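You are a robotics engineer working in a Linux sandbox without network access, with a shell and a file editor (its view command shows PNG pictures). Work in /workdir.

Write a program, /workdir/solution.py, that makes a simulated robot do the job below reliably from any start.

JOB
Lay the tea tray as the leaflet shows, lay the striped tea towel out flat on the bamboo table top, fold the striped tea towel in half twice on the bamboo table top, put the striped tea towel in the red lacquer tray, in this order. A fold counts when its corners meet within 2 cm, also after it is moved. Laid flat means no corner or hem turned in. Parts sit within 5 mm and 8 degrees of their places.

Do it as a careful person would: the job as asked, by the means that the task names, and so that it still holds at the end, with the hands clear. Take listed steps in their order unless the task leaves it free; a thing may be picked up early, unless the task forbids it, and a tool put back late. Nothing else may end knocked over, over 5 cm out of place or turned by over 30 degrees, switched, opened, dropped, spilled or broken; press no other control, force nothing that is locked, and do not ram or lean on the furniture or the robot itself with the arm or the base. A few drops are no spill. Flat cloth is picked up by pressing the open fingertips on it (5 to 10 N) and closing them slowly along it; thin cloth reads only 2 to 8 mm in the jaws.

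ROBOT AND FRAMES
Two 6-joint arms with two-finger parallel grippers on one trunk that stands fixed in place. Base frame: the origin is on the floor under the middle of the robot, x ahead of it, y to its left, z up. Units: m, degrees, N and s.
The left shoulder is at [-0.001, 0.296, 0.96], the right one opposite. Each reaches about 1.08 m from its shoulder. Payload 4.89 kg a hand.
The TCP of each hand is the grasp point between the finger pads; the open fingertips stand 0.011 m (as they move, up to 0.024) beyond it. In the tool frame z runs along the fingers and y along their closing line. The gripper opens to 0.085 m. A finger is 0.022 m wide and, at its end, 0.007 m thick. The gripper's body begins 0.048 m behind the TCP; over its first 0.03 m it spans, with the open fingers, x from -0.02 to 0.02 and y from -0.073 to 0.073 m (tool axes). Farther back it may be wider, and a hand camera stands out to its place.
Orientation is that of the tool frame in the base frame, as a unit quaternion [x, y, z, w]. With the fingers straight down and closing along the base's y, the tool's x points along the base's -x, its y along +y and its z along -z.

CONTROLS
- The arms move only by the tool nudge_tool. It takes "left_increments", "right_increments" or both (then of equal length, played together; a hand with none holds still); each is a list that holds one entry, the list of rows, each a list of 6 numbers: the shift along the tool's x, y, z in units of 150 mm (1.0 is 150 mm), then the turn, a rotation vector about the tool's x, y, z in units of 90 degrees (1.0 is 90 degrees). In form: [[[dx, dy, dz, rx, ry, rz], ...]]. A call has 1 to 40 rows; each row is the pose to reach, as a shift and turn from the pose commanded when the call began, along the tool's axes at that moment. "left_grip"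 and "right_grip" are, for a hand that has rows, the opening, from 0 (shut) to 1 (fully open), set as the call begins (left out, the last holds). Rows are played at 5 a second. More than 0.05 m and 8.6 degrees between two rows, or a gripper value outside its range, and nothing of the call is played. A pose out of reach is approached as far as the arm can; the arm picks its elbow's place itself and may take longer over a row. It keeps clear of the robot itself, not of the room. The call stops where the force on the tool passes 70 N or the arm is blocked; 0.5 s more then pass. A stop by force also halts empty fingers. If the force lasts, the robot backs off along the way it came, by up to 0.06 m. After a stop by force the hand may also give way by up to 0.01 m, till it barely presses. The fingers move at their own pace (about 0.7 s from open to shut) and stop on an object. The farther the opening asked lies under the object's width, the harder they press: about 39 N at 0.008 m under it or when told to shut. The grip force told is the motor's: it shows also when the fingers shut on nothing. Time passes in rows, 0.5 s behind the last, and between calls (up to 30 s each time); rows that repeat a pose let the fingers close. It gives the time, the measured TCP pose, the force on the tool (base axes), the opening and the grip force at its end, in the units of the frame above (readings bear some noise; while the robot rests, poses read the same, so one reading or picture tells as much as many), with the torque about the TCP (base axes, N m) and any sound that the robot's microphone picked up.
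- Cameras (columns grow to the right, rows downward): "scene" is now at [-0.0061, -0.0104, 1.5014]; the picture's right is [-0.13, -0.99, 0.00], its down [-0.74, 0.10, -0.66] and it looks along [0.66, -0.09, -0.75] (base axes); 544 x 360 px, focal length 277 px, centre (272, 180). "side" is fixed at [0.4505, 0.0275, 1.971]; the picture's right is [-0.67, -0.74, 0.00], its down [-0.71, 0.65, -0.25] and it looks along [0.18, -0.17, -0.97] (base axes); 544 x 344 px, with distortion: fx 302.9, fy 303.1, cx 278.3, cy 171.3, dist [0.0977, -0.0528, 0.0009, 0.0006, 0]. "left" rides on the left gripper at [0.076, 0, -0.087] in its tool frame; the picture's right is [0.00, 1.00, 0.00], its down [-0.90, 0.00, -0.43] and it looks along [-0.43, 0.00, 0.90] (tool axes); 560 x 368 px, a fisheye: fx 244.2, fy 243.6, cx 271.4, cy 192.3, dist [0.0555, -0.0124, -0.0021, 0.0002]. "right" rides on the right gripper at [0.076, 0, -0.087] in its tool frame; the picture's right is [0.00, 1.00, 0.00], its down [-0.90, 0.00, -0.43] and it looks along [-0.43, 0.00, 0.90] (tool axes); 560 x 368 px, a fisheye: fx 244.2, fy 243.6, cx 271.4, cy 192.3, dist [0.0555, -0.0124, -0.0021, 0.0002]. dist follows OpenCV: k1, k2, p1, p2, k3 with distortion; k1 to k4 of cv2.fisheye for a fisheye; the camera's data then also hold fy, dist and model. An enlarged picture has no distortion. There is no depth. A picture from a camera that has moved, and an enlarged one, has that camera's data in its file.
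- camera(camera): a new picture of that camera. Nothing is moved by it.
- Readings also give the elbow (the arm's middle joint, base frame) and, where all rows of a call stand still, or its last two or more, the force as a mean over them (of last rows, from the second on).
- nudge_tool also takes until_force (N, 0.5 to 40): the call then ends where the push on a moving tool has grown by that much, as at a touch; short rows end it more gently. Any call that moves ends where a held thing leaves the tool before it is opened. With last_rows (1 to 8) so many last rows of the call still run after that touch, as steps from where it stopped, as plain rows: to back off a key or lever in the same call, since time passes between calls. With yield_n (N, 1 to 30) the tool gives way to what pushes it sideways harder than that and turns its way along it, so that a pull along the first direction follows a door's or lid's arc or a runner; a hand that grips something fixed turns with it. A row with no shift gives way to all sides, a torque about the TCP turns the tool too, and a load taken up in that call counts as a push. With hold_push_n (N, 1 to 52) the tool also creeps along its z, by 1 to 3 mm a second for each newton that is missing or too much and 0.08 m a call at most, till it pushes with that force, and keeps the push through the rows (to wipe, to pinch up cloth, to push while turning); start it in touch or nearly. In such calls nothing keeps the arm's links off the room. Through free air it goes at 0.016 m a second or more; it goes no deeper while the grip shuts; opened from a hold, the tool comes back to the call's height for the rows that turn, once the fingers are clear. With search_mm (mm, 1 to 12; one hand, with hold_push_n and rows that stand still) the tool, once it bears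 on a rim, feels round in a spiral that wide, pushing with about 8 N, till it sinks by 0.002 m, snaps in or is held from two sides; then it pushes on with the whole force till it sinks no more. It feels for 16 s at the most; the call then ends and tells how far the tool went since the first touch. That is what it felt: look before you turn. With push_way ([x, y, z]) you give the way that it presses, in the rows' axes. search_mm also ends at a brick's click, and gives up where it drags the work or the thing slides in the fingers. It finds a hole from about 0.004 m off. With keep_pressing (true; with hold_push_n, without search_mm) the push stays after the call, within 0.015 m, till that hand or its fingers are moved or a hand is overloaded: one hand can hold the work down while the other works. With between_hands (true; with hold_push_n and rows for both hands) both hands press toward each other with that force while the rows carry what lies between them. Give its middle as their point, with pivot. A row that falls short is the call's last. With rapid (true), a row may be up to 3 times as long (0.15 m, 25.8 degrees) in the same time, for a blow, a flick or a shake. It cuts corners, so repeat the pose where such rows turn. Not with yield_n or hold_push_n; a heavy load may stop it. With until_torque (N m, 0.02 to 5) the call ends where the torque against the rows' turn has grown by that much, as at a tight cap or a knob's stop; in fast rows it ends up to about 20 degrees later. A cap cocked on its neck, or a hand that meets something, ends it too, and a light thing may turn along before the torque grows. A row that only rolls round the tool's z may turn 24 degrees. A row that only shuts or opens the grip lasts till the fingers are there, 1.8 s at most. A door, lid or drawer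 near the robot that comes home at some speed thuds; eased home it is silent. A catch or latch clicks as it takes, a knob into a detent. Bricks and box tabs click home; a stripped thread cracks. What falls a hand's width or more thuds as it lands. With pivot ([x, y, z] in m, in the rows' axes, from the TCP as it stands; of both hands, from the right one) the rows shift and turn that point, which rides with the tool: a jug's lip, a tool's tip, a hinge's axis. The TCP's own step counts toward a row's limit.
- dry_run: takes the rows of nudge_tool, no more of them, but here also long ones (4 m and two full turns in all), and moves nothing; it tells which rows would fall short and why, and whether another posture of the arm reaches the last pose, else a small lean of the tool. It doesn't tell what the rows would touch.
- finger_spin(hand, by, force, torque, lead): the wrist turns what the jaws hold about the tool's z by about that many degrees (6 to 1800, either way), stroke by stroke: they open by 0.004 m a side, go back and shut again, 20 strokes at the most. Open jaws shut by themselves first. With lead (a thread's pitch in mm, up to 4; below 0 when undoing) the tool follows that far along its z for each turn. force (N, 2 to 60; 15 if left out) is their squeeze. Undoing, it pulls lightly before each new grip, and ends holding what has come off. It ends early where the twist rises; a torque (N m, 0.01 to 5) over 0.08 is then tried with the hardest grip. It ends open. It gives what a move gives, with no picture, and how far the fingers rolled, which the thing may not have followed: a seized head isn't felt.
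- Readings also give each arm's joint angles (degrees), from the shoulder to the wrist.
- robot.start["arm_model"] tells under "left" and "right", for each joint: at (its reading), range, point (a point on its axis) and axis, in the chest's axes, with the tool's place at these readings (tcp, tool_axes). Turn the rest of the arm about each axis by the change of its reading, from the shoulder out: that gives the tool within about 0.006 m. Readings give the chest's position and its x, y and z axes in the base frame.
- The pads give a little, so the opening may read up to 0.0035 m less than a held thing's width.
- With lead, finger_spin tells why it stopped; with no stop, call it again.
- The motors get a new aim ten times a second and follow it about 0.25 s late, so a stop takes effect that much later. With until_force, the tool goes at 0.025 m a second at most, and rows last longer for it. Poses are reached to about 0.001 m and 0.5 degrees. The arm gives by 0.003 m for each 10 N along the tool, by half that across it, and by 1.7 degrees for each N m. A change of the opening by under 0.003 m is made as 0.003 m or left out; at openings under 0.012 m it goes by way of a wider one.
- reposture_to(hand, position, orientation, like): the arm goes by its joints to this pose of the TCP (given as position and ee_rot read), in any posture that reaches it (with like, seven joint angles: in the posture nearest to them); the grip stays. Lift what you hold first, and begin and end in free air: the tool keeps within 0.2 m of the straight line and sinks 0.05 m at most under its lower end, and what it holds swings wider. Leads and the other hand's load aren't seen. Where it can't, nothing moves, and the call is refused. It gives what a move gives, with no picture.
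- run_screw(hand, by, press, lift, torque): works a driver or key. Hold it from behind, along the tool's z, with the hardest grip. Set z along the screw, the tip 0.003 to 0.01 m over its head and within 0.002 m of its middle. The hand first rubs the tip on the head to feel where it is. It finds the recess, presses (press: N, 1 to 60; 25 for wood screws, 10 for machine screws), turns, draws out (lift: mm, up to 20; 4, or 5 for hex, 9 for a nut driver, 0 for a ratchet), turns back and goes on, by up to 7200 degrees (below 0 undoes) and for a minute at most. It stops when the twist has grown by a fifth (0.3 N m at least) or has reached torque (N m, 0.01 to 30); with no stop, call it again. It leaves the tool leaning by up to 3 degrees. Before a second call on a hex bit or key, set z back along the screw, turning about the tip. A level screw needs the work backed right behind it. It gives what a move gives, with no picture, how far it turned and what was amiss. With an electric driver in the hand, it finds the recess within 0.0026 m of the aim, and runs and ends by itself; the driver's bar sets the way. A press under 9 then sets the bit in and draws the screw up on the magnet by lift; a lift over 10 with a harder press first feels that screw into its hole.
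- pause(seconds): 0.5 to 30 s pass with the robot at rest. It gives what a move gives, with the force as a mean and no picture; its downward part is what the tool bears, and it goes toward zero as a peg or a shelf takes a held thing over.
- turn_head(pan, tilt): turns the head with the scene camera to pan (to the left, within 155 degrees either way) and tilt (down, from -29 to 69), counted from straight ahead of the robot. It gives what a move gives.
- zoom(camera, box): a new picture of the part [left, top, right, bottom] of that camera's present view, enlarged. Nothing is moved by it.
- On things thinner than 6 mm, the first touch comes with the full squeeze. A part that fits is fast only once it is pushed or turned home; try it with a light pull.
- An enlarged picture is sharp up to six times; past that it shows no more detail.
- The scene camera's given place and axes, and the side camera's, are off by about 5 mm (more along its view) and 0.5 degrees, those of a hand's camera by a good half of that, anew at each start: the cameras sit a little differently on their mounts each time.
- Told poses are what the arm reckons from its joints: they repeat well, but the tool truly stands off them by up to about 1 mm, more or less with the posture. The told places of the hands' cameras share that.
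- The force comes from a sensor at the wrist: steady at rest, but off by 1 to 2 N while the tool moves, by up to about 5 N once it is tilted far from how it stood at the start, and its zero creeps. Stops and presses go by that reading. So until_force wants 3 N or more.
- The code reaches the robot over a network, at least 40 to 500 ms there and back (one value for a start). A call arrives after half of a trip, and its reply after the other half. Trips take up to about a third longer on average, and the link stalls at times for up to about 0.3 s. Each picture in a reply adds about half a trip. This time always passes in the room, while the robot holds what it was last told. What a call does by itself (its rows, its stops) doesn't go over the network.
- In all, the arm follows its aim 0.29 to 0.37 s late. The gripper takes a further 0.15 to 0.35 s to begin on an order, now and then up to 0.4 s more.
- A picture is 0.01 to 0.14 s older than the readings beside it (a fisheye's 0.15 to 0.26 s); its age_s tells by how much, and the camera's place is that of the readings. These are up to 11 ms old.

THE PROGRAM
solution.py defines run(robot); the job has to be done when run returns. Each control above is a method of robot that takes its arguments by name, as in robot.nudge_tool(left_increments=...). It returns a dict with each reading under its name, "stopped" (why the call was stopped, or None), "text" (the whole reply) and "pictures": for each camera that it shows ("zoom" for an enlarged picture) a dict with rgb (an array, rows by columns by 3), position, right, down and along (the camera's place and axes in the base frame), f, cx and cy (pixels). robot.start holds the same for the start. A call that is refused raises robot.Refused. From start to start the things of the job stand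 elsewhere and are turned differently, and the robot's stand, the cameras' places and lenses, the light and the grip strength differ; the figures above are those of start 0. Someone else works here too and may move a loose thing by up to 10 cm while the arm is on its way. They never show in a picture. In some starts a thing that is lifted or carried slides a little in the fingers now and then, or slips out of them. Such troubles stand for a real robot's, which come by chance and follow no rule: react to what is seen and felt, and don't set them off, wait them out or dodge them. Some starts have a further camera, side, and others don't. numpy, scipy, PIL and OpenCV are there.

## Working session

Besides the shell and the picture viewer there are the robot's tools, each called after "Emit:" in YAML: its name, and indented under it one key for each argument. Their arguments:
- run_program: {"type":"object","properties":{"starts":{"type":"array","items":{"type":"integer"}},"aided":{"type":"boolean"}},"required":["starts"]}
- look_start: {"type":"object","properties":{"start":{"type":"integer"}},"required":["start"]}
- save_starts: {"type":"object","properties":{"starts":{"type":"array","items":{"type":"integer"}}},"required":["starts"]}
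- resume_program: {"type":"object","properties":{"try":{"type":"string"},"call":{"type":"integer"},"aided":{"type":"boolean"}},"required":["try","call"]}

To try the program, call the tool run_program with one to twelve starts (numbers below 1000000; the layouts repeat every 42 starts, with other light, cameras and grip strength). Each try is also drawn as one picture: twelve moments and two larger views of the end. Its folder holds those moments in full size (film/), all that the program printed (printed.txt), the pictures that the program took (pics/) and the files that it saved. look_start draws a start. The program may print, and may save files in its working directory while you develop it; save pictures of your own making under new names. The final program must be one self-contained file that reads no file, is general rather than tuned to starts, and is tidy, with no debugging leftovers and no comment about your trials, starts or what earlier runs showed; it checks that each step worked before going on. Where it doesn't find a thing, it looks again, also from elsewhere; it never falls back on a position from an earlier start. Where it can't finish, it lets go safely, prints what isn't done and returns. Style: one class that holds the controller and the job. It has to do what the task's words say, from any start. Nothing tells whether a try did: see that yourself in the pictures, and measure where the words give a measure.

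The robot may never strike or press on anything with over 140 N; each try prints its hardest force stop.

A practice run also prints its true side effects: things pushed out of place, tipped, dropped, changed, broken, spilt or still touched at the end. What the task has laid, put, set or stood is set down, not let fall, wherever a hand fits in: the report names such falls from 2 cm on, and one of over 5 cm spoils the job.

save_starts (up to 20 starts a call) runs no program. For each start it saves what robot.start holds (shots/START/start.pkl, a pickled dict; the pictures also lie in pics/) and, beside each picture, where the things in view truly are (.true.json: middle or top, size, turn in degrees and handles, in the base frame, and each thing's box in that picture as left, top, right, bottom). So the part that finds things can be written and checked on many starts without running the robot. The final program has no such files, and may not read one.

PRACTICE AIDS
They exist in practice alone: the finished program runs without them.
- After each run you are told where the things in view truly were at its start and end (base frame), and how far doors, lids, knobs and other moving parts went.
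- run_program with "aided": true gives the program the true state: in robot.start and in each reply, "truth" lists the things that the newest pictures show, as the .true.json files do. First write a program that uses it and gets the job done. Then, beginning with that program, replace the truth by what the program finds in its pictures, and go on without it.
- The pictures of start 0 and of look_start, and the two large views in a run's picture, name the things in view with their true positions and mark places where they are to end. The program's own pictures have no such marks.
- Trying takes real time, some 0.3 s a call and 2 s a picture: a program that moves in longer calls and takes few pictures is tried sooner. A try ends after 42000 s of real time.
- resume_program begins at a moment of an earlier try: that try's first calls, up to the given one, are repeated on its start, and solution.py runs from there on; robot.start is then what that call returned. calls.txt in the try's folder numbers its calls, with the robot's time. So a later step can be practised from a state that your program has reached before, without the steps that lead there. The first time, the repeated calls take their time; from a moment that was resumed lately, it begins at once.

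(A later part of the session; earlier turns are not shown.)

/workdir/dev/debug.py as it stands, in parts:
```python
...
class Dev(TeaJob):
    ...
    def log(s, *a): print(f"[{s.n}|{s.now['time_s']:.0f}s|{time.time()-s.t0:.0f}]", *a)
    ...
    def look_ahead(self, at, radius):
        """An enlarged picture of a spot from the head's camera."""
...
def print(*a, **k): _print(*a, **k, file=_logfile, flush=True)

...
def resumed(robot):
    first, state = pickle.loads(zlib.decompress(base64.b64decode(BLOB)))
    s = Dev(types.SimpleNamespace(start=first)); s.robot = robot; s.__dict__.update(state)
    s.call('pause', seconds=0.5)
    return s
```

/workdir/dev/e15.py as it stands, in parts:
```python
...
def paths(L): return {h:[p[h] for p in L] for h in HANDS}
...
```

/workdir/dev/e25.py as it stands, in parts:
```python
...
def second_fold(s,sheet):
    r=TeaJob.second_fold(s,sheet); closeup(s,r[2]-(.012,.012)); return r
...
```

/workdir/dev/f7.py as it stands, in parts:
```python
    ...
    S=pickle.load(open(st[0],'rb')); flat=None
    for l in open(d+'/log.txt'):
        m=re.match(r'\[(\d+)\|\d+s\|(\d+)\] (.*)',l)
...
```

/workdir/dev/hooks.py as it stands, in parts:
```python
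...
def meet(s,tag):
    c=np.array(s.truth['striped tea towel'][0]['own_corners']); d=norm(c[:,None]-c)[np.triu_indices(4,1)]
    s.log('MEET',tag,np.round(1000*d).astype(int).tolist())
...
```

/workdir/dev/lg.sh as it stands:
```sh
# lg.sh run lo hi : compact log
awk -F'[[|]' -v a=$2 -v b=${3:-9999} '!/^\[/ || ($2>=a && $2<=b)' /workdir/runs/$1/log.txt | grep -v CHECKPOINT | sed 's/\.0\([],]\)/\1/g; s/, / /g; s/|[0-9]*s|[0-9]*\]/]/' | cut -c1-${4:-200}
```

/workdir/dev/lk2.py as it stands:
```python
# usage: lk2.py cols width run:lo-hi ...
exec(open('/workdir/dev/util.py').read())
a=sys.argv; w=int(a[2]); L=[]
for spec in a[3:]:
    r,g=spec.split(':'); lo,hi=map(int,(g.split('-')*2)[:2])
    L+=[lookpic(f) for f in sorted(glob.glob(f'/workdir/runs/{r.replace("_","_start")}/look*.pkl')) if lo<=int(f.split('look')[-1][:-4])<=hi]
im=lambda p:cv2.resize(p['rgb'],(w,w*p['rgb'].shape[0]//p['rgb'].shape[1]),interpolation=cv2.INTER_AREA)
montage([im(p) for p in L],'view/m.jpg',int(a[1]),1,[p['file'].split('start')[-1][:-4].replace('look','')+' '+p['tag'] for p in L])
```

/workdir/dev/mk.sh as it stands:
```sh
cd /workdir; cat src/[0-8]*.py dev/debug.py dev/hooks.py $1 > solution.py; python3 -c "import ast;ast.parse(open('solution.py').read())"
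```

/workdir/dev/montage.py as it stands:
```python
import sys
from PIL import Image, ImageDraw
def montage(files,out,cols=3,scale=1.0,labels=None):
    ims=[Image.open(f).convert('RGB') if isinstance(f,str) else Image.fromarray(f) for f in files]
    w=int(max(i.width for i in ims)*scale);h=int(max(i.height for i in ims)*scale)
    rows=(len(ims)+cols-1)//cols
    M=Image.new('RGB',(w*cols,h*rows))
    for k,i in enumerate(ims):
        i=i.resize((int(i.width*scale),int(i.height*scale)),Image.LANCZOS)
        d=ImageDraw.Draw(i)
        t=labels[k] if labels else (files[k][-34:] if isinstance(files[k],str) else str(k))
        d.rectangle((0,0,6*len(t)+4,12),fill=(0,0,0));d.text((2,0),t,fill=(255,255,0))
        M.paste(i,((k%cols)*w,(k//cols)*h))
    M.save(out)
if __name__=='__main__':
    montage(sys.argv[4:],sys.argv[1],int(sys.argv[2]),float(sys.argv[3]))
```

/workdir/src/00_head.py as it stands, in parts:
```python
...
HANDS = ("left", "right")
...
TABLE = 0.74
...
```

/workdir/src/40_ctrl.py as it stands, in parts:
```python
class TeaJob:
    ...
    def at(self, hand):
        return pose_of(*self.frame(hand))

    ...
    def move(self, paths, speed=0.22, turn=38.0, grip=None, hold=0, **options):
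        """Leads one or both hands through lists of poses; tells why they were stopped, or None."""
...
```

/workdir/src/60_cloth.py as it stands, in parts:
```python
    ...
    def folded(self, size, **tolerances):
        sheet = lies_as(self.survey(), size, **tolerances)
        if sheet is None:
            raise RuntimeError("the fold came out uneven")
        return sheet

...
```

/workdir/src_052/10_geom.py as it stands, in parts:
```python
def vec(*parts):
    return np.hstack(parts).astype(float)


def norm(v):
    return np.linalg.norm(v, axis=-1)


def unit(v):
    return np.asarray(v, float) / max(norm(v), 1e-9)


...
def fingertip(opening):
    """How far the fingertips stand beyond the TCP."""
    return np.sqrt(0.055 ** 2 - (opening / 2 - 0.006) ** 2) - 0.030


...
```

View /workdir/view/m.jpg

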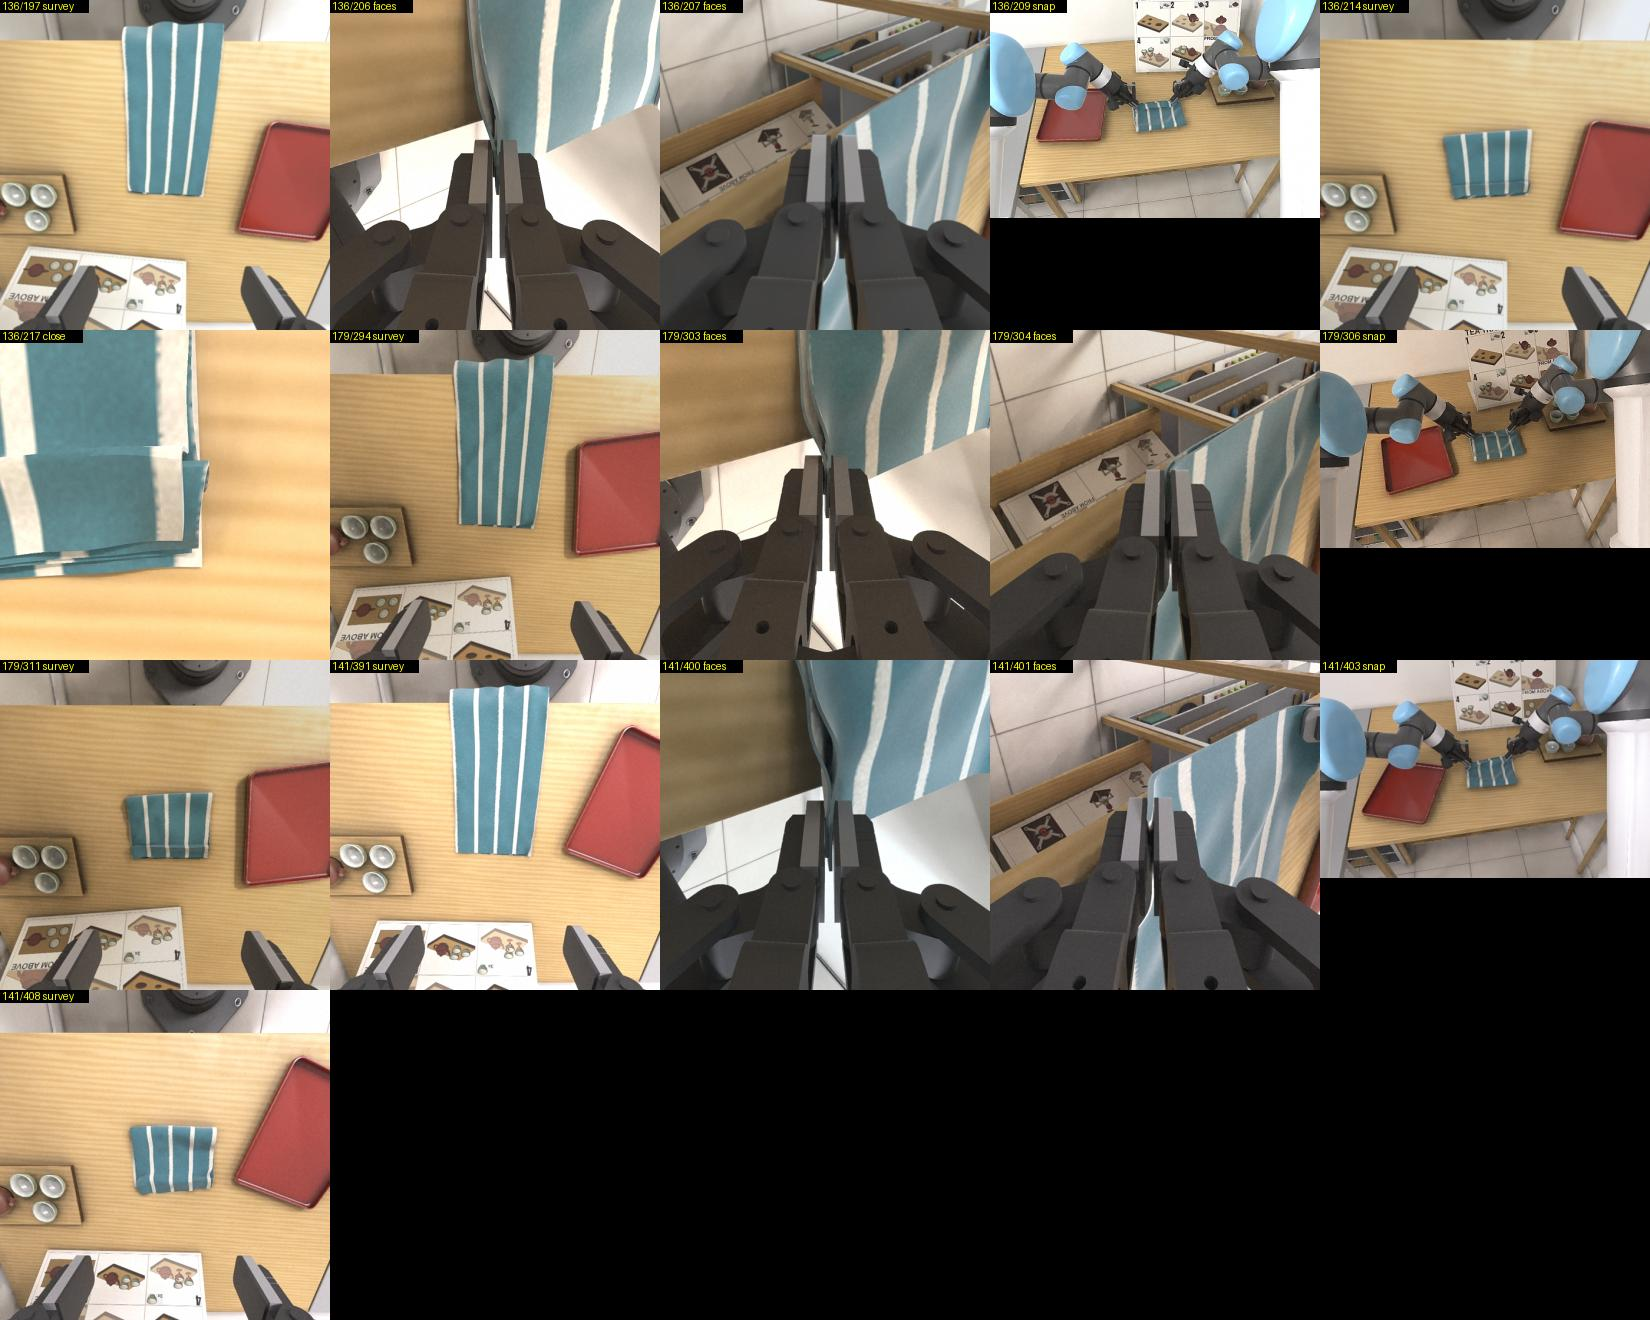

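```bash
cd /workdir; for r in 049 052 053; do echo == $r; python3 dev/f5.py $r | grep -v "^ *$" | cut -c1-420; done; cat dev/f3.py; python3 dev/f3.py 059 | cut -c1-260
```

```text
== 049
0: TEA@148 D O F flat@206 h13 h15 h15 q23/23 q22/22 q25/23 q26/25X [298: the towel came to lie untidily in the] p p p p p D O D O F flat@455 h18/11 h18/11 h23/8 q15 q14 q17/8 q17/12 TEA@553 **END@554 2988s**
2: TEA@92 D O F flat@155 s flat@166 h24/15 h24/14 h24/15 h24/15 q21/13 q19/13 q23/13 q13 TEA@275 **END@276 1248s**
      p p D p p p D O F flat@415 s s flat@434 O F flat@472 s flat@483 h16/11 h16/11 h16/10 q22/16 q21/14 q27/11 q18/12 **END@576 2981s**
3: TEA@92 D O F flat@150 s flat@161 h16/12 h18/13 h16/12 q18/14 q19/15 q22/12 q14 TEA@259 **END@260 1208s**
      p D O F O F flat@369 s flat@380 h5 h4 h4 q12 q8 q11 q6 **END@472 2395s**
4: TEA@88 D p p p D O F flat@215 h13 h13 h13 q17/14 q16/14 q19/13 q14 TEA@314 **END@315 1630s**
      p D O flat@363 s flat@374 h4 h6 h10 q8 q7 q7 q10 **END@467 2439s**
6: TEA@111 D O F flat@169 h7 h8 h9 h8 h8 [224: the towel would not come to lie at th] p p D O F flat@295 s s flat@314 h14 h14 h13 h13 h13 [369: the towel would not come to lie at th] p p [393: the towel has left the fingers.] p p p p D p p p p p D p p p p p D p p p p p D D p [774: the towel has left the fingers.] p D O KeyError: 'time'
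8: TEA@92 D O F flat@150 h11 h11 h12 h12 h11 q17/12 q16/10 q21/8 q11 TEA@269 **END@270 1177s**
      p p D O F flat@354 h8 h8 h8 h15 h15 RuntimeError: the towel would not come to lie at the table's edge
10: TEA@93 D O F O F [195: the towel has left the fingers.] p D p D O F flat@286 s flat@297 h10 h10 h9 q15 q14 q17/9 q14 TEA@396 **END@397 2272s**
      p p p p D O D O D O F flat@568 s flat@579 h24/11 h25/12 h25/13 q17/13 q16/12 q19/11 q16 **END@672 3998s**
13: TEA@92 D O F flat@150 h10 h10 h10 q19/18X [202: the fold came out uneven.] p p p D O D O D O D O F D O F flat@436 s flat@447 h5 h5 h11 h16/8 h16 q47/45 q47/45 q47/43 q265/264X [560: the towel came to lie untidily in the] p p p p D p p p D O D O F flat@773 s flat@784 h11 h11 h10 q23/18 q22/18 q30/17 q21/17 TEA@883 **END@884 4801s**
15: TEA@93 D O F flat@151 h9 h9 h14 q14 q11 q18/9 q17/9 q14 TEA@260 **END@261 1234s**
      p p D p D O F flat@375 s flat@386 h17/17X RuntimeError: the fold came out uneven
19: TEA@92 D [118: the towel has left the fingers.] p D O D O F D O F D O D O F O F flat@386 h14 h13 h15 h15 q19/12 q21/13 q22/13 q14X [488: the towel came to lie untidily in the] p p p p p D O F flat@608 s flat@619 h9 h7 h7 q19/14 q19/14X [681: the fold came out uneven.] p p p D O F flat@765 h16/16 h16 h16/16 q34/29X [817: the fold came out uneven.] p p p KeyError: 'time'
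23: TEA@92 D O F flat@150 h13 h12 h14 h14 h15 [205: the towel would not come to lie at th] p p D O F flat@276 s flat@287 h7 h7 h9 h12 h13 [342: the towel would not come to lie at th] p p D O F flat@413 s flat@424 h16 h16/10 h16/9 h16/9 h16/10 [479: the towel would not come to lie at th] p p D O F flat@550 s s flat@569 h15 h16 h16 h15 h16 [624: the towel would not come to lie at th] p p D O F flat@695 s s flat@714 h14
28: TEA@92 D O F flat@150 s flat@161 h11 h10 h11 q14 q12 q16/9 q11 TEA@264 **END@265 1210s**
      p p D O F flat@349 s O flat@375 s flat@386 h7 h6X RuntimeError: the fold came out uneven
== 052
6: TEA@110 D O F flat@168 s flat@179 h17/11 h17/11 h17/11 h17/11 h16/10 [234: the towel would not come to lie at th] p p D O F flat@305 h17/11 h17/11 h16/11 h16/11 h16 [360: the towel would not come to lie at th] p KeyError: 'time'
7: TEA@92 D O F flat@150 s D O F flat@214 h7 h7 h8 q12 q10 q16 q10 TEA@315 **END@316 1331s**
8: TEA@108 D O F flat@166 s flat@177 h5 h7 h11 q14 q12 q17/9 q15 TEA@278 **END@279 1084s**
9: TEA@92 D O D [153: the towel has left the fingers.] p p p p D O KeyError: 'time'
11: TEA@92 D O F flat@150 s flat@161 h12 h11 h12 q20/16 q19/15 q21/17 q16X [256: the towel came to lie untidily in the] p p KeyError: 'time'
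12: TEA@104 D O F flat@162 h5 h5 h7 q8 q8 q9 q11 TEA@263 **END@264 1027s**
13: TEA@117 D O F flat@175 h15 h15 h14 q16 q15 q18/13 q15 TEA@276 **END@277 1025s**
16: TEA@102 D O D p p p D p p p p KeyError: 'time'
18: TEA@92 D O F O F D p p p [263: the fingers got no hold of the towel.] p [265: the towel was not found.] p [275: the towel was not found.] p [285: the towel was not found.] p [295: the towel was not found.] p [305: the towel was not found.] p [315: the towel was not found.] p Stopped, as the towel would not stay neatly folded. Not done: spreading and fold p **END@326 1275s**
23: TEA@92 D O F flat@150 s flat@161 h26/25X [176: the fold came out uneven.] p p p p KeyError: 'time'
27: TEA@88 D O F flat@146 h7 h7 h11 q18/17 q16 q15 q14X [241: the towel came to lie untidily in the] p p p D KeyError: 'time'
31: TEA@154 D O F flat@212 s flat@223 h23/16 h23/16 h23/16 q14 q14 q22/13 q13 TEA@324 **END@325 1240s**
== 053
42: TEA@92 D p D O D O F flat@208 h9 h10 h10 q13 q12 q18/10 q15 TEA@308 **END@309 1600s**
43: TEA@92 D O D O F flat@180 h16 h15 h22/7 q20/17 q18/14 q22/12 q13 TEA@281 **END@282 1536s**
44: TEA@104 D O F flat@162 h6 h6 h7 q10 q9 q13 q10 TEA@263 **END@264 1165s**
45: TEA@100 D p p p D p D O F flat@241 KeyError: 'time'
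46: TEA@102 D O D p D O F flat@218 s flat@229 h10 h10 h14 q17/16 q18/17 q19/17 q17/15 TEA@330 **END@331 1625s**
47: TEA@148 D O F flat@206 s flat@217 O F flat@255 s s flat@274 h27/27X [289: the fold came out uneven.] p KeyError: 'time'
52: TEA@93 D O D [149: the towel has left the fingers.] p D O F KeyError: 'time'
56: TEA@104 D O F flat@162 s flat@173 h24/15 h23/14 h23/14 q10 q9 q18/10 q10 TEA@274 **END@275 1259s**
57: TEA@148 D O D O D O F flat@266 s flat@277 KeyError: 'time'
59: TEA@92 D [118: the towel has left the fingers.] p p D p D O D O KeyError: 'time'
60: TEA@92 D O F flat@150 h7 h7 h7 q12 q11 q13 q10 TEA@251 **END@252 1103s**
61: Stopped, as the tea tray was not found. Not done: finding the table and the tea  **END@11 16s**
      TypeError: cannot unpack non-iterable NoneType object
exec(open('/workdir/dev/util.py').read())
def tip(n,h): return np.array(n[h+'_position'])+fingertip(n[h+'_gripper_width'])*Rotation.from_quat(n[h+'_ee_rot']).as_matrix()[:,2]
for pat in sys.argv[1:]:
  for d in sorted(glob.glob(f'/workdir/runs/{pat}_start*')):
    fs=sorted(glob.glob(d+'/look*.pkl')); P=[pickle.load(open(f,'rb')) for f in fs]
    s=pickle.load(open(sorted(glob.glob(d+'/state*.pkl'))[0],'rb')); O=vec(s['front'],s['wall'],TABLE)
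    for i in range(len(P)-3):
        if [p['tag'] for p in P[i:i+4]]==['faces','faces','snap','survey']:
            a,b=P[i+1]['now'],P[i+2]['now']; C=[np.array(p['truth']['striped tea towel'][0]['own_corners'])-O for p in (P[i-1],P[i+1],P[i+2],P[i+3])]
            top=np.argsort(C[0][:,0])[:2]; bot=np.argsort(C[0][:,0])[2:]; top=top[np.argsort(C[3][top,2])]; r=lambda v:str(np.round(1000*v).astype(int).tolist()).replace(', ',' ')
            ref=[k for k in bot if k!=1][0]
            print(d.split('/')[-1].replace('start',''),fs[i][-7:-4],'Fy',[round(n[h+'_force'][1]) for n in (a,b) for h in HANDS],'span',r(np.array([tip(n,'left')[1]-tip(n,'right')[1] for n in (a,b)])),'jut',r(C[0][top][:,::2]),'in hand',r(C[1][top]-(tip(a,'left')-O)),'laid',r((C[2][top]-C[2][ref])[:,:2]),'end',r((C[3][top]-C[3][ref])[:,:2]),'base moved',r((C[3][ref]-C[0][ref])[:2]))
059_110 656 Fy [-8, 5, -6, 4] span [134 133] jut [[-14 6] [-11 2]] in hand [[-8 10 12] [0 -18 -1]] laid [[-11 -8] [-51 -36]] end [[12 -2] [-49 -34]] base moved [6 8]
059_110 800 Fy [-5, 3, -6, 4] span [135 133] jut [[-17 3] [-18 2]] in hand [[-11 5 6] [-10 -17 -6]] laid [[2 -16] [-89 -115]] end [[12 -14] [-86 -116]] base moved [-6 7]
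059_136 206 Fy [-3, 6, -6, 9] span [136 130] jut [[-20 1] [-14 0]] in hand [[-7 8 11] [-2 6 8]] laid [[-14 -13] [-13 -16]] end [[-8 -1] [-10 -6]] base moved [-3 10]
059_136 600 Fy [-1, 2, -2, 4] span [138 135] jut [[-17 9] [-13 -2]] in hand [[-2 12 15] [1 11 13]] laid [[-7 -3] [-6 -5]] end [[-1 5] [3 1]] base moved [0 -2]
059_136 748 Fy [-2, 5, -3, 4] span [133 130] jut [[-20 5] [-20 -5]] in hand [[-6 14 17] [-7 13 14]] laid [[-5 -5] [1 -7]] end [[12 -14] [17 -13]] base moved [-4 12]
059_141 400 Fy [-6, 6, -5, 5] span [137 135] jut [[-22 0] [-18 -2]] in hand [[-9 11 14] [-5 11 11]] laid [[-8 -6] [-7 -8]] end [[1 4] [3 0]] base moved [1 22]
059_141 722 Fy [-8, 6, -8, 8] span [133 131] jut [[-16 -5] [-18 -14]] in hand [[-4 14 17] [-11 12 13]] laid [[-4 -7] [10 -11]] end [[4 1] [14 -4]] base moved [1 24]
059_145 194 Fy [-2, 3, -4, 5] span [138 133] jut [[-15 3] [-18 -6]] in hand [[-1 11 14] [-6 10 12]] laid [[-18 -5] [-7 -7]] end [[-9 -2] [-3 -6]] base moved [4 11]
059_179 303 Fy [-3, 3, -5, 5] span [138 133] jut [[-23 -2] [-15 -1]] in hand [[-9 10 11] [-1 9 9]] laid [[-7 -8] [-9 -10]] end [[1 -1] [-2 0]] base moved [-3 5]
059_179 457 Fy [-5, 5, -4, 3] span [137 134] jut [[-23 -2] [-14 -8]] in hand [[-15 5 7] [-8 4 5]] laid [[-7 -10] [-9 -12]] end [[-8 -1] [-9 -4]] base moved [3 23]
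059_188 278 Fy [-2, 4, -1, 3] span [136 135] jut [[-21 5] [-22 -6]] in hand [[-13 1 2] [-15 3 2]] laid [[21 -41] [20 -18]] end [[21 -42] [18 -21]] base moved [-14 -5]
059_199 675 Fy [-1, 1, -2, 3] span [137 133] jut [[-20 4] [-12 -10]] in hand [[-6 10 14] [-2 9 12]] laid [[-8 -6] [-5 -9]] end [[2 -4] [-1 -7]] base moved [4 -11]
059_61 194 Fy [-6, 6, -10, 8] span [134 129] jut [[-20 -1] [-15 -2]] in hand [[-3 15 18] [0 13 13]] laid [[-11 -11] [-7 -14]] end [[6 -4] [-1 -4]] base moved [-7 4]
059_84 495 Fy [-9, 12, -4, 6] span [136 137] jut [[-17 7] [-12 -2]] in hand [[0 13 16] [5 14 15]] laid [[-17 -1] [-17 -2]] end [[-6 2] [-9 -1]] base moved [3 32]
059_85 310 Fy [-6, 7, -5, 6] span [141 139] jut [[-24 10] [-18 5]] in hand [[-9 9 12] [-3 8 10]] laid [[-1 -15] [2 -17]] end [[10 -16] [8 -16]] base moved [-15 10]
059_85 571 Fy [-3, 3, -6, 7] span [143 140] jut [[-23 6] [-18 0]] in hand [[-13 5 7] [-8 4 5]] laid [[0 -12] [-1 -15]] end [[2 -7] [4 -13]] base moved [-2 1]
```

```bash
cd /workdir; cat > dev/f8.py <<'EOF'
# fold-2 outcomes: packet size, corner spread, grip
exec(open('/workdir/dev/util.py').read())
import re
def tip(n,h): return np.array(n[h+'_position'])+fingertip(n[h+'_gripper_width'])*Rotation.from_quat(n[h+'_ee_rot']).as_matrix()[:,2]
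for pat in sys.argv[1:]:
  for d in sorted(glob.glob(f'/workdir/runs/{pat}_start*')):
    fs=sorted(glob.glob(d+'/look*.pkl')); P=[pickle.load(open(f,'rb')) for f in fs]
    st=sorted(glob.glob(d+'/state*.pkl'))
    if not st: continue
    s=pickle.load(open(st[0],'rb')); O=vec(s['front'],s['wall'],TABLE); log=open(d+'/log.txt').read()
    for i in range(len(P)-3):
        if [p['tag'] for p in P[i:i+4]]==['faces','faces','snap','survey']:
            a,b=P[i+1]['now'],P[i+2]['now']; C=[np.array(p['truth']['striped tea towel'][0]['own_corners'])-O for p in (P[i-1],P[i+1],P[i+2],P[i+3])]
            top=np.argsort(C[0][:,0])[:2]; bot=np.argsort(C[0][:,0])[2:]; r=lambda v:str(np.round(1000*v).astype(int).tolist()).replace(', ',' ')
            n=int(fs[i+3][-7:-4]); m=re.search(r'\[%d\|[^\]]*\] SHEET (\w+) \(\[([^\]]*)\]'%n,log)
            print(d.split('/')[-1].replace('start',''),n,'F%.2f'%s['front'],m and (m[1][0],m[2].replace('.0','').replace(',','')),'Fy',[round(q[h+'_force'][1]) for q in (a,b) for h in HANDS],'w',[round(1e4*a[h+'_gripper_width']) for h in HANDS],'span',r(np.array([tip(q,'left')[1]-tip(q,'right')[1] for q in (a,b)])),'hand-hem',r(tip(a,'left')[0]-O[0]-C[1][top,0]),'laid',r(C[2][top,:2].mean(0)-C[2][bot,:2].mean(0)),'end',r(C[3][top,:2].mean(0)-C[3][bot,:2].mean(0)),'base',r((C[3][bot]-C[0][bot]).mean(0)[:2]),'q%.0f'%(1000*norm(C[3][:,None]-C[3]).max()))
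EOF
python3 dev/f8.py 049 052 053 059
```

```text
049_0 258 F0.49 ('T', '144 179 153 182') Fy [-4, 5, -5, 6] w [40, 25] span [134 130] hand-hem [4 1] laid [3 -14] end [14 -7] base [-8 14] q23
049_0 507 F0.49 ('T', '148 176 150 181') Fy [-2, 3, -2, 3] w [36, 25] span [136 134] hand-hem [4 -4] laid [-9 -9] end [1 -4] base [-3 17] q15
049_10 349 F0.43 ('T', '147 180 147 180') Fy [-6, 5, -7, 6] w [24, 29] span [135 134] hand-hem [0 -3] laid [-16 -7] end [-5 -1] base [-1 17] q15
049_10 631 F0.43 ('T', '149 186 150 178') Fy [-2, 2, -4, 4] w [20, 24] span [136 131] hand-hem [1 -3] laid [-9 -8] end [1 -10] base [-2 11] q17
049_13 202 F0.39 ('F', '148 191 147 180') Fy [-2, 6, -5, 6] w [33, 29] span [139 137] hand-hem [6 5] laid [-7 -16] end [8 -14] base [-7 10] q19
049_13 519 F0.39 ('T', '148 178 148 180') Fy [-4, 7, -2, 4] w [108, 29] span [136 137] hand-hem [9 -13] laid [-25 -22] end [-17 -18] base [-2 37] q47
049_13 836 F0.39 ('T', '147 178 153 182') Fy [1, 3, 0, 2] w [35, 24] span [139 139] hand-hem [8 -1] laid [1 -12] end [10 -6] base [-9 9] q23
049_15 203 F0.44 ('T', '148 177 150 184') Fy [-5, 6, -3, 3] w [40, 28] span [134 133] hand-hem [3 0] laid [-6 -13] end [5 -7] base [3 -8] q14
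049_19 448 F0.48 ('T', '149 183 152 180') Fy [0, 0, -2, 2] w [24, 24] span [137 134] hand-hem [-8 -6] laid [-10 -8] end [-4 2] base [-8 22] q19
049_19 671 F0.48 ('T', '149 177 149 179') Fy [-2, 2, -4, 4] w [24, 24] span [136 132] hand-hem [0 -8] laid [-16 -11] end [-6 -7] base [-4 3] q19
049_19 817 F0.48 ('F', '145 193 153 173') Fy [-2, 1, -3, 2] w [12, 29] span [139 138] hand-hem [5 -6] laid [-6 -21] end [-1 -22] base [-11 4] q34
049_2 228 F0.44 ('T', '145 179 136 179') Fy [-2, 0, -2, 0] w [24, 24] span [139 135] hand-hem [7 0] laid [-12 -6] end [-5 3] base [7 18] q21
049_2 535 F0.44 ('T', '146 179 149 183') Fy [-5, 2, -7, 5] w [24, 24] span [133 129] hand-hem [4 -2] laid [-5 -12] end [4 -9] base [-4 9] q22
049_28 213 F0.48 ('T', '147 181 149 180') Fy [-3, 4, -6, 5] w [48, 27] span [135 132] hand-hem [-1 -4] laid [-13 -12] end [6 -5] base [-9 2] q14
049_3 213 F0.38 ('T', '149 183 146 180') Fy [-4, 4, -6, 7] w [24, 24] span [137 133] hand-hem [3 -4] laid [-12 -11] end [-3 -7] base [-1 8] q18
049_3 432 F0.38 ('T', '148 178 150 181') Fy [-2, 3, -7, 6] w [32, 24] span [135 130] hand-hem [3 1] laid [-9 -11] end [-2 -3] base [-1 2] q12
049_4 267 F0.43 ('T', '148 184 148 180') Fy [-4, 5, -4, 5] w [24, 24] span [136 132] hand-hem [2 -7] laid [-10 -12] end [-1 -11] base [-6 8] q17
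049_4 426 F0.43 ('T', '145 178 150 178') Fy [-5, 4, -6, 7] w [24, 24] span [135 131] hand-hem [5 3] laid [-7 -11] end [2 -5] base [1 -8] q8
049_8 222 F0.44 ('T', '151 177 150 182') Fy [-2, 1, -3, 2] w [36, 24] span [135 131] hand-hem [3 0] laid [-8 -11] end [5 -4] base [-2 10] q17
052_11 213 F0.43 ('T', '149 179 142 179') Fy [-1, -1, -3, 1] w [40, 28] span [136 134] hand-hem [5 2] laid [-14 -5] end [-9 3] base [2 26] q20
052_12 214 F0.44 ('T', '148 178 151 179') Fy [-3, 1, -7, 5] w [35, 24] span [138 135] hand-hem [5 3] laid [-8 -8] end [-2 -3] base [-2 6] q8
052_13 227 F0.39 ('T', '148 183 148 181') Fy [0, 1, 0, 0] w [33, 33] span [141 139] hand-hem [10 6] laid [-14 -4] end [-7 2] base [3 22] q16
052_27 198 F0.43 ('T', '150 182 149 180') Fy [-9, 2, -8, 3] w [23, 29] span [133 132] hand-hem [7 1] laid [-14 -2] end [-7 4] base [4 18] q18
052_31 275 F0.54 ('T', '147 179 145 182') Fy [-4, 4, -3, 3] w [32, 28] span [137 135] hand-hem [8 1] laid [-8 -8] end [1 -4] base [-3 12] q14
052_7 266 F0.44 ('T', '148 176 145 180') Fy [-3, 2, -3, 3] w [36, 28] span [136 135] hand-hem [9 2] laid [-6 -7] end [2 -3] base [-5 3] q12
052_8 229 F0.44 ('T', '151 182 150 180') Fy [-5, 4, -5, 3] w [27, 27] span [136 134] hand-hem [6 9] laid [-6 -5] end [-2 3] base [3 14] q14
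053_42 260 F0.49 ('T', '149 177 151 181') Fy [-5, 5, -5, 4] w [34, 27] span [138 136] hand-hem [12 2] laid [-2 -6] end [6 -2] base [3 -9] q13
053_43 232 F0.44 ('T', '150 178 150 180') Fy [0, 1, -2, 3] w [24, 24] span [136 130] hand-hem [10 5] laid [3 -13] end [8 -7] base [-3 2] q20
053_44 214 F0.43 ('T', '147 178 147 181') Fy [-2, 2, -4, 4] w [24, 24] span [137 134] hand-hem [6 1] laid [-7 -9] end [1 -4] base [-1 -1] q10
053_46 281 F0.44 ('T', '144 175 153 182') Fy [-9, 8, -6, 5] w [39, 25] span [133 131] hand-hem [7 -1] laid [-5 -9] end [8 -3] base [-11 16] q17
053_56 225 F0.49 ('T', '148 177 145 182') Fy [-2, 2, -2, 1] w [39, 27] span [136 136] hand-hem [7 4] laid [-7 -5] end [3 -1] base [-3 3] q10
053_60 202 F0.43 ('T', '147 182 149 180') Fy [-2, 1, -5, 3] w [23, 23] span [136 133] hand-hem [3 1] laid [-17 -8] end [-8 3] base [1 7] q12
059_110 664 F0.53 ('F', '155 181 152 180') Fy [-8, 5, -6, 4] w [16, 80] span [134 133] hand-hem [8 0] laid [-27 -24] end [-16 -19] base [2 9] q69
059_110 808 F0.53 ('F', '150 182 149 181') Fy [-5, 3, -6, 4] w [16, 44] span [135 133] hand-hem [10 11] laid [-40 -66] end [-33 -65] base [-8 8] q146
059_136 214 F0.43 ('T', '135 176 136 182') Fy [-3, 6, -6, 9] w [25, 25] span [136 130] hand-hem [7 2] laid [-11 -13] end [-7 -2] base [-3 11] q15
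059_136 608 F0.43 ('T', '145 180 141 178') Fy [-1, 2, -2, 4] w [25, 25] span [138 135] hand-hem [2 -1] laid [-8 -5] end [0 3] base [-1 -3] q13
059_136 756 F0.43 ('F', '142 187 151 179') Fy [-2, 5, -3, 4] w [32, 25] span [133 130] hand-hem [6 7] laid [-1 -7] end [16 -14] base [-5 12] q24
059_141 408 F0.44 ('F', '151 183 131 181') Fy [-6, 6, -5, 5] w [29, 29] span [137 135] hand-hem [9 5] laid [-3 -4] end [5 4] base [4 24] q10
059_141 730 F0.44 ('T', '151 177 152 181') Fy [-8, 6, -8, 8] w [32, 29] span [133 131] hand-hem [11 4] laid [-1 -7] end [6 -1] base [1 25] q22
059_145 202 F0.48 ('T', '149 177 150 182') Fy [-2, 3, -4, 5] w [23, 29] span [138 133] hand-hem [6 1] laid [-4 -4] end [1 -4] base [6 12] q14
059_179 311 F0.43 ('F', '132 179 140 178') Fy [-3, 3, -5, 5] w [23, 23] span [138 133] hand-hem [9 1] laid [-4 -8] end [4 0] base [-2 7] q9
059_179 465 F0.43 ('T', '150 180 147 177') Fy [-5, 5, -4, 3] w [23, 32] span [137 134] hand-hem [15 8] laid [-4 -10] end [-5 -1] base [5 25] q14
059_188 286 F0.49 ('F', '142 197 156 179') Fy [-2, 4, -1, 3] w [39, 39] span [136 135] hand-hem [15 13] laid [23 -29] end [21 -32] base [-14 -5] q48
059_199 683 F0.54 ('T', '147 175 145 181') Fy [-1, 1, -2, 3] w [24, 24] span [137 133] hand-hem [6 2] laid [-9 -8] end [-1 -5] base [4 -12] q17
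059_61 202 F0.49 ('T', '144 180 154 181') Fy [-6, 6, -10, 8] w [44, 23] span [134 129] hand-hem [3 0] laid [-7 -12] end [5 -4] base [-7 4] q11
059_84 503 F0.49 ('T', '148 179 145 180') Fy [-9, 12, -4, 6] w [22, 41] span [136 137] hand-hem [0 -5] laid [-21 -4] end [-10 -1] base [2 31] q25
059_85 318 F0.44 ('T', '141 185 147 181') Fy [-6, 7, -5, 6] w [29, 25] span [141 139] hand-hem [9 3] laid [3 -14] end [11 -14] base [-15 10] q21
059_85 579 F0.44 ('T', '135 178 148 177') Fy [-3, 3, -6, 7] w [44, 25] span [143 140] hand-hem [13 8] laid [5 -11] end [7 -7] base [-2 1] q16
```

```bash
cd /workdir; ls runs/059_start136 | head -30 | tr '\n' ' '; sed -n 190,212p runs/059_start136/calls.txt | cut -c1-150; cat dev/blob.py; cat dev/e23.py; cat dev/e22.py; grep -n "def travel" -A32 src/50_tea.py; grep -n "def in_reach" -A10 src/50_tea.py
```

```text
calls.txt film film.png log.txt look003.pkl look005.pkl look007.pkl look009.pkl look011.pkl look013.pkl look015.pkl look017.pkl look026.pkl look028.pkl look030.pkl look032.pkl look042.pkl look044.pkl look046.pkl look048.pkl look057.pkl look059.pkl look061.pkl look063.pkl look072.pkl look074.pkl look076.pkl look078.pkl look087.pkl look089.pkl 190 432.8 s nudge_tool
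191 434.9 s nudge_tool
192 437.1 s nudge_tool
193 440.3 s nudge_tool
194 441.7 s nudge_tool
195 445.3 s nudge_tool
196 448.3 s nudge_tool
197 448.4 s zoom
198 455.1 s nudge_tool
199 457.1 s nudge_tool
200 459.1 s nudge_tool
201 460.9 s nudge_tool
202 462.4 s nudge_tool
203 463.8 s nudge_tool
204 465.2 s nudge_tool
205 467.5 s nudge_tool
206 467.6 s zoom
207 467.8 s zoom
208 474.1 s nudge_tool
209 474.2 s zoom
210 477.5 s nudge_tool
211 479.3 s nudge_tool
212 482.7 s nudge_tool
# usage: blob.py start (statefile | python dict)
import sys,pickle,base64,zlib,numpy as np
st=pickle.load(open(f'/workdir/shots/{sys.argv[1]}/start.pkl','rb'))
for p in st['pictures'].values(): p['rgb']=p['rgb']*0
state=pickle.load(open(sys.argv[2],'rb')) if sys.argv[2].endswith('.pkl') else eval(sys.argv[2])
open('/workdir/solution.py','a').write('\nBLOB=%r\n'%base64.b64encode(zlib.compress(pickle.dumps((st,state)))).decode())
def run(robot):
    global S
    s=S=resumed(robot)
    call=Dev.call
    def c(s,name,**k):
        r=call(s,name,**k)
        if 'hold_push_n' in k: s.log('   push',k['hold_push_n'],round(1000*(s.tip('left')[2]-TABLE),1),s.now['left_force'],s.now['left_wrist_torque'],brief(s.at('left')[3:]))
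        return r
    Dev.call=c
    try: s.put_in_tray(s.second_fold(s.folded(HALVED))); meet(s,'end')
    except Exception: print(traceback.format_exc())
def run(robot):
    global S
    s=S=resumed(robot)
    def first(sheet,size,sense,side):
        del s.turn_to_edge
        sheet=s.folded(size,slack=.04,blunt=.04)
        sheet[[0,3]]=sheet[[1,2]]+np.array([[.296],[.297]])*unit(sheet[0]+sheet[3]-sheet[1]-sheet[2]); return sheet
    global checkpoint
    checkpoint=lambda *a:None
    s.turn_to_edge=first
    mv=s.move
    def move(paths,*a,**k):
        r=mv(paths,*a,**k)
        if a==(0.05,) and 'grip' in k: peek(s,'stage',['left'],.05)
        return r

    try: s.put_in_tray(s.second_fold(None)); meet(s,'end')
    except Exception: print(traceback.format_exc())
25:    def travel(self, targets, height=TRAVEL, **how):
26-        stopped = self.move({h: self.route(h, p, height) for h, p in targets.items()}, hold=1, **how)
27-        if stopped:
28-            raise RuntimeError(f"a hand was stopped on its way ({stopped})")
29-
30-    def find_workplace(self):
31-        """Finds the table's edges, the leaflet and the tea tray, and how the right camera sits."""
32-        self.travel({"left": LEFT_REST, "right": pose((0.6, -0.3, 1.1))})
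33-        for attempt, (x, y) in enumerate(((0.6, -0.3), (0.5, -0.3), (0.7, -0.3), (0.55, -0.2), (0.6, -0.35), (0.45, -0.25))):
34-            self.travel({"right": self.leaned("right", vec(x, y, 1.1))})
35-            rough = find_table(self.look("right"))
36-            if None in rough:
37-                continue
38-            self.front, self.wall = rough
39-            pic = self.overview(attempt)
40-            tray = find_tea_tray(pic)
41-            fitted = tray is not None and fit_mount([self.view_tray(tray, yaw) for yaw in (-75, 0, 75)], tray)
42-            if not fitted:
43-                continue
44-            pic = remounted(pic, fitted[0])
45-            edges = find_table(pic)
46-            if None not in edges and np.abs(np.subtract(edges, rough)).max() < 0.02:
47-                (self.mount["right"], self.tray), (self.front, self.wall) = fitted, edges
48-                self.back = find_leaflet(pic, self.tray[0] + TRAY_HALF[1])
49-                return
50-        raise RuntimeError("the table's edges and the tea tray were not found")
51-
52-    def view_tray(self, tray, yaw):
53-        spot = on_tray(tray, (0.015, 0), TRAY_TOP)[0]
54-        self.travel({"right": self.leaned("right", spot + vec(0.03 * towards(yaw), 0.15), yaw)}, grip=OPEN)
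55-        return self.look("right", spot, 0.12)
56-
57-    def overview(self, attempt=0):
13:    def in_reach(self, hand, p):
14-        """The pose, leaning as little more as the arm's reach requires."""
15-        outward = unit(p[:2] - self.arm[hand]["point"][0][:2])
16-        leaning = (p + vec(0, 0, 0, 0, more * outward) for more in sorted(range(-40, 41, 5), key=abs))
17-        return next((q for q in leaning if self.wall_room(hand, q) is not None), p)
18-
19-    def route(self, hand, target, height=TRAVEL):
20-        """A way for an empty hand: up to a safe height, across, and down."""
21-        ends = [self.in_reach(hand, vec(p[:2], max(p[2], height), p[3:])) for p in (self.at(hand), target)]
22-        across = [self.off_wall(hand, self.in_reach(hand, p), self.opening(hand)) for p in np.linspace(*ends, 7)[1:-1]]
23-        return [ends[0], *across, ends[1], target]
```

```bash
cd /workdir
cat > dev/e27.py <<'EOF'
def run(robot):
    global S
    s=S=resumed(robot)
    def first(sheet,size,sense,side):
        del s.turn_to_edge
        sheet=s.folded(size,slack=.04,blunt=.04)
        sheet[[0,3]]=sheet[[1,2]]+np.array([[.292],[.304]])*unit(sheet[0]+sheet[3]-sheet[1]-sheet[2]); return sheet
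    global checkpoint
    checkpoint=lambda *a:None
    s.turn_to_edge=first
    def carry(paths,speed,**k):
        fine={h:[q for a,b in zip([s.at(h)]+p,p) for q in ((a+b)/2,b)] for h,p in paths.items()}
        for i in range(len(fine['left'])):
            s.move({h:[p[i]] for h,p in fine.items()},speed,hold=2)
            s.tag='step'; s.look_ahead((s.tip('left')+s.tip('right'))/2-.02*Z,.13)
            s.log('step',i,np.round(1000*(s.tip('left')-s.tip('right'))),s.now['left_force'],s.now['right_force'])
    s.carry=carry
    try: s.second_fold(None); meet(s,'end')
    except Exception: print(traceback.format_exc())
EOF
sh dev/mk.sh dev/e27.py; python3 dev/blob.py 136 runs/059_start136/state197.pkl; ls runs/059_start136/state197.pkl
```

```text
runs/059_start136/state197.pkl
```

Emit:
resume_program:
  try: "059_start136"
  call: 197
  aided: true

```text
start 136: the program ran to its end; ended at 510 s after 42 calls; force stops 0; side effects: none; picture: runs/061_start136/film.png
truly, at the start (base frame, m): clay teapot middle [0.588, -0.505, 0.767], turned -95.0 degrees; teapot lid middle [0.584, -0.177, 0.754], turned 152.0 degrees; small tea cup middle [0.484, -0.36, 0.756], turned -58.0 degrees; small tea cup middle [0.478, -0.531, 0.756], turned -94.0 degrees; small tea cup middle [0.648, -0.265, 0.756], turned -70.0 degrees; striped tea towel middle [0.736, -0.092, 0.759], its own corners [[0.753, 0.025, 0.741], [0.695, -0.087, 0.741], [0.733, -0.199, 0.741], [0.859, -0.025, 0.741]], 26% lying open; towel tray top [0.689, 0.199, 0.744], turned -96.0 degrees; red lacquer tray middle [0.689, 0.199, 0.749], turned -96.0 degrees
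truly, at the end (base frame, m): clay teapot middle [0.734, -0.495, 0.785], turned -90.0 degrees; teapot lid middle [0.735, -0.496, 0.82], turned 152.0 degrees; small tea cup middle [0.7, -0.418, 0.774], turned -58.0 degrees; small tea cup middle [0.702, -0.357, 0.774], turned -64.0 degrees; small tea cup middle [0.759, -0.386, 0.774], turned -71.0 degrees; striped tea towel middle [0.643, -0.092, 0.745], its own corners [[0.712, -0.007, 0.741], [0.707, -0.009, 0.743], [0.71, -0.006, 0.753], [0.709, -0.012, 0.753]], 27% lying open; bamboo table top top [0.784, -0.12, 0.74], turned -90.0 degrees; towel tray top [0.689, 0.199, 0.744], turned -96.0 degrees; red lacquer tray middle [0.689, 0.199, 0.749], turned -96.0 degrees
```

```bash
cd /workdir; sh dev/lg.sh 061_start136 0 999 220 | grep -v "push\|tips"; python3 dev/lk2.py 4 400 061_136:213-240
```

```text
[200] TOWEL check1 [[281 578 1] [276 574 3] [-20 588 1] [-14 586 0]] 0.52 0.751 [0.0851 0.0851]
[200] SHEET True ([285 176 301 178] 0.018 [7 4 1 5]) area 0.985
[210] TOWEL faces [[281 578 1] [276 574 3] [-18 584 19] [-13 582 16]] 0.51 0.761 [0.0025 0.0025]
[212] step 0 [ -1. 133.  -0.] [0.3 -3.2 1.7] [0.3 5.5 -1.9]
[214] step 1 [  0. 129.   1.] [-0.2 -4.5 2] [1.3 6.4 -1.3]
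[216] step 2 [ -1. 128.  -1.] [-0.1 -7.3 2.1] [0.1 8.5 -1.7]
[218] step 3 [  2. 129.   0.] [-0.2 -8.9 2.4] [1.7 11.1 -1.1]
[220] step 4 [ -1. 130.   0.] [0 -9.4 2] [0.6 11.1 -0.9]
[222] step 5 [  0. 131.  -0.] [0.2 -11.8 1.6] [0.9 13.3 -1.5]
[224] step 6 [  0. 132.  -0.] [-0.6 -11.3 2.1] [0.8 13.7 -0.9]
[226] step 7 [  0. 132.   1.] [0 -9.9 2] [1.6 11.1 -1.1]
[228] step 8 [ -0. 134.  -1.] [-0.2 -10.5 1.9] [0.9 12.4 -1.4]
[230] step 9 [  0. 135.  -1.] [0.2 -9.5 2.6] [1 10.9 -0.9]
[232] step 10 [  0. 134.  -1.] [-0.3 -8.5 2.2] [1.1 10.3 -1.2]
[234] step 11 [  1. 135.  -2.] [-1.1 -7 4.9] [0.7 8.8 1.2]
[239] TOWEL check2 [[279 580 1] [274 578 3] [277 581 13] [276 575 13]] 0.27 0.761 [0.0203 0.0851]
[239] SHEET True ([150 176 147 183] 0.0017 [3 4 4 2]) area 1.020
[239] MEET end [6 12 13 11 11 6]
```

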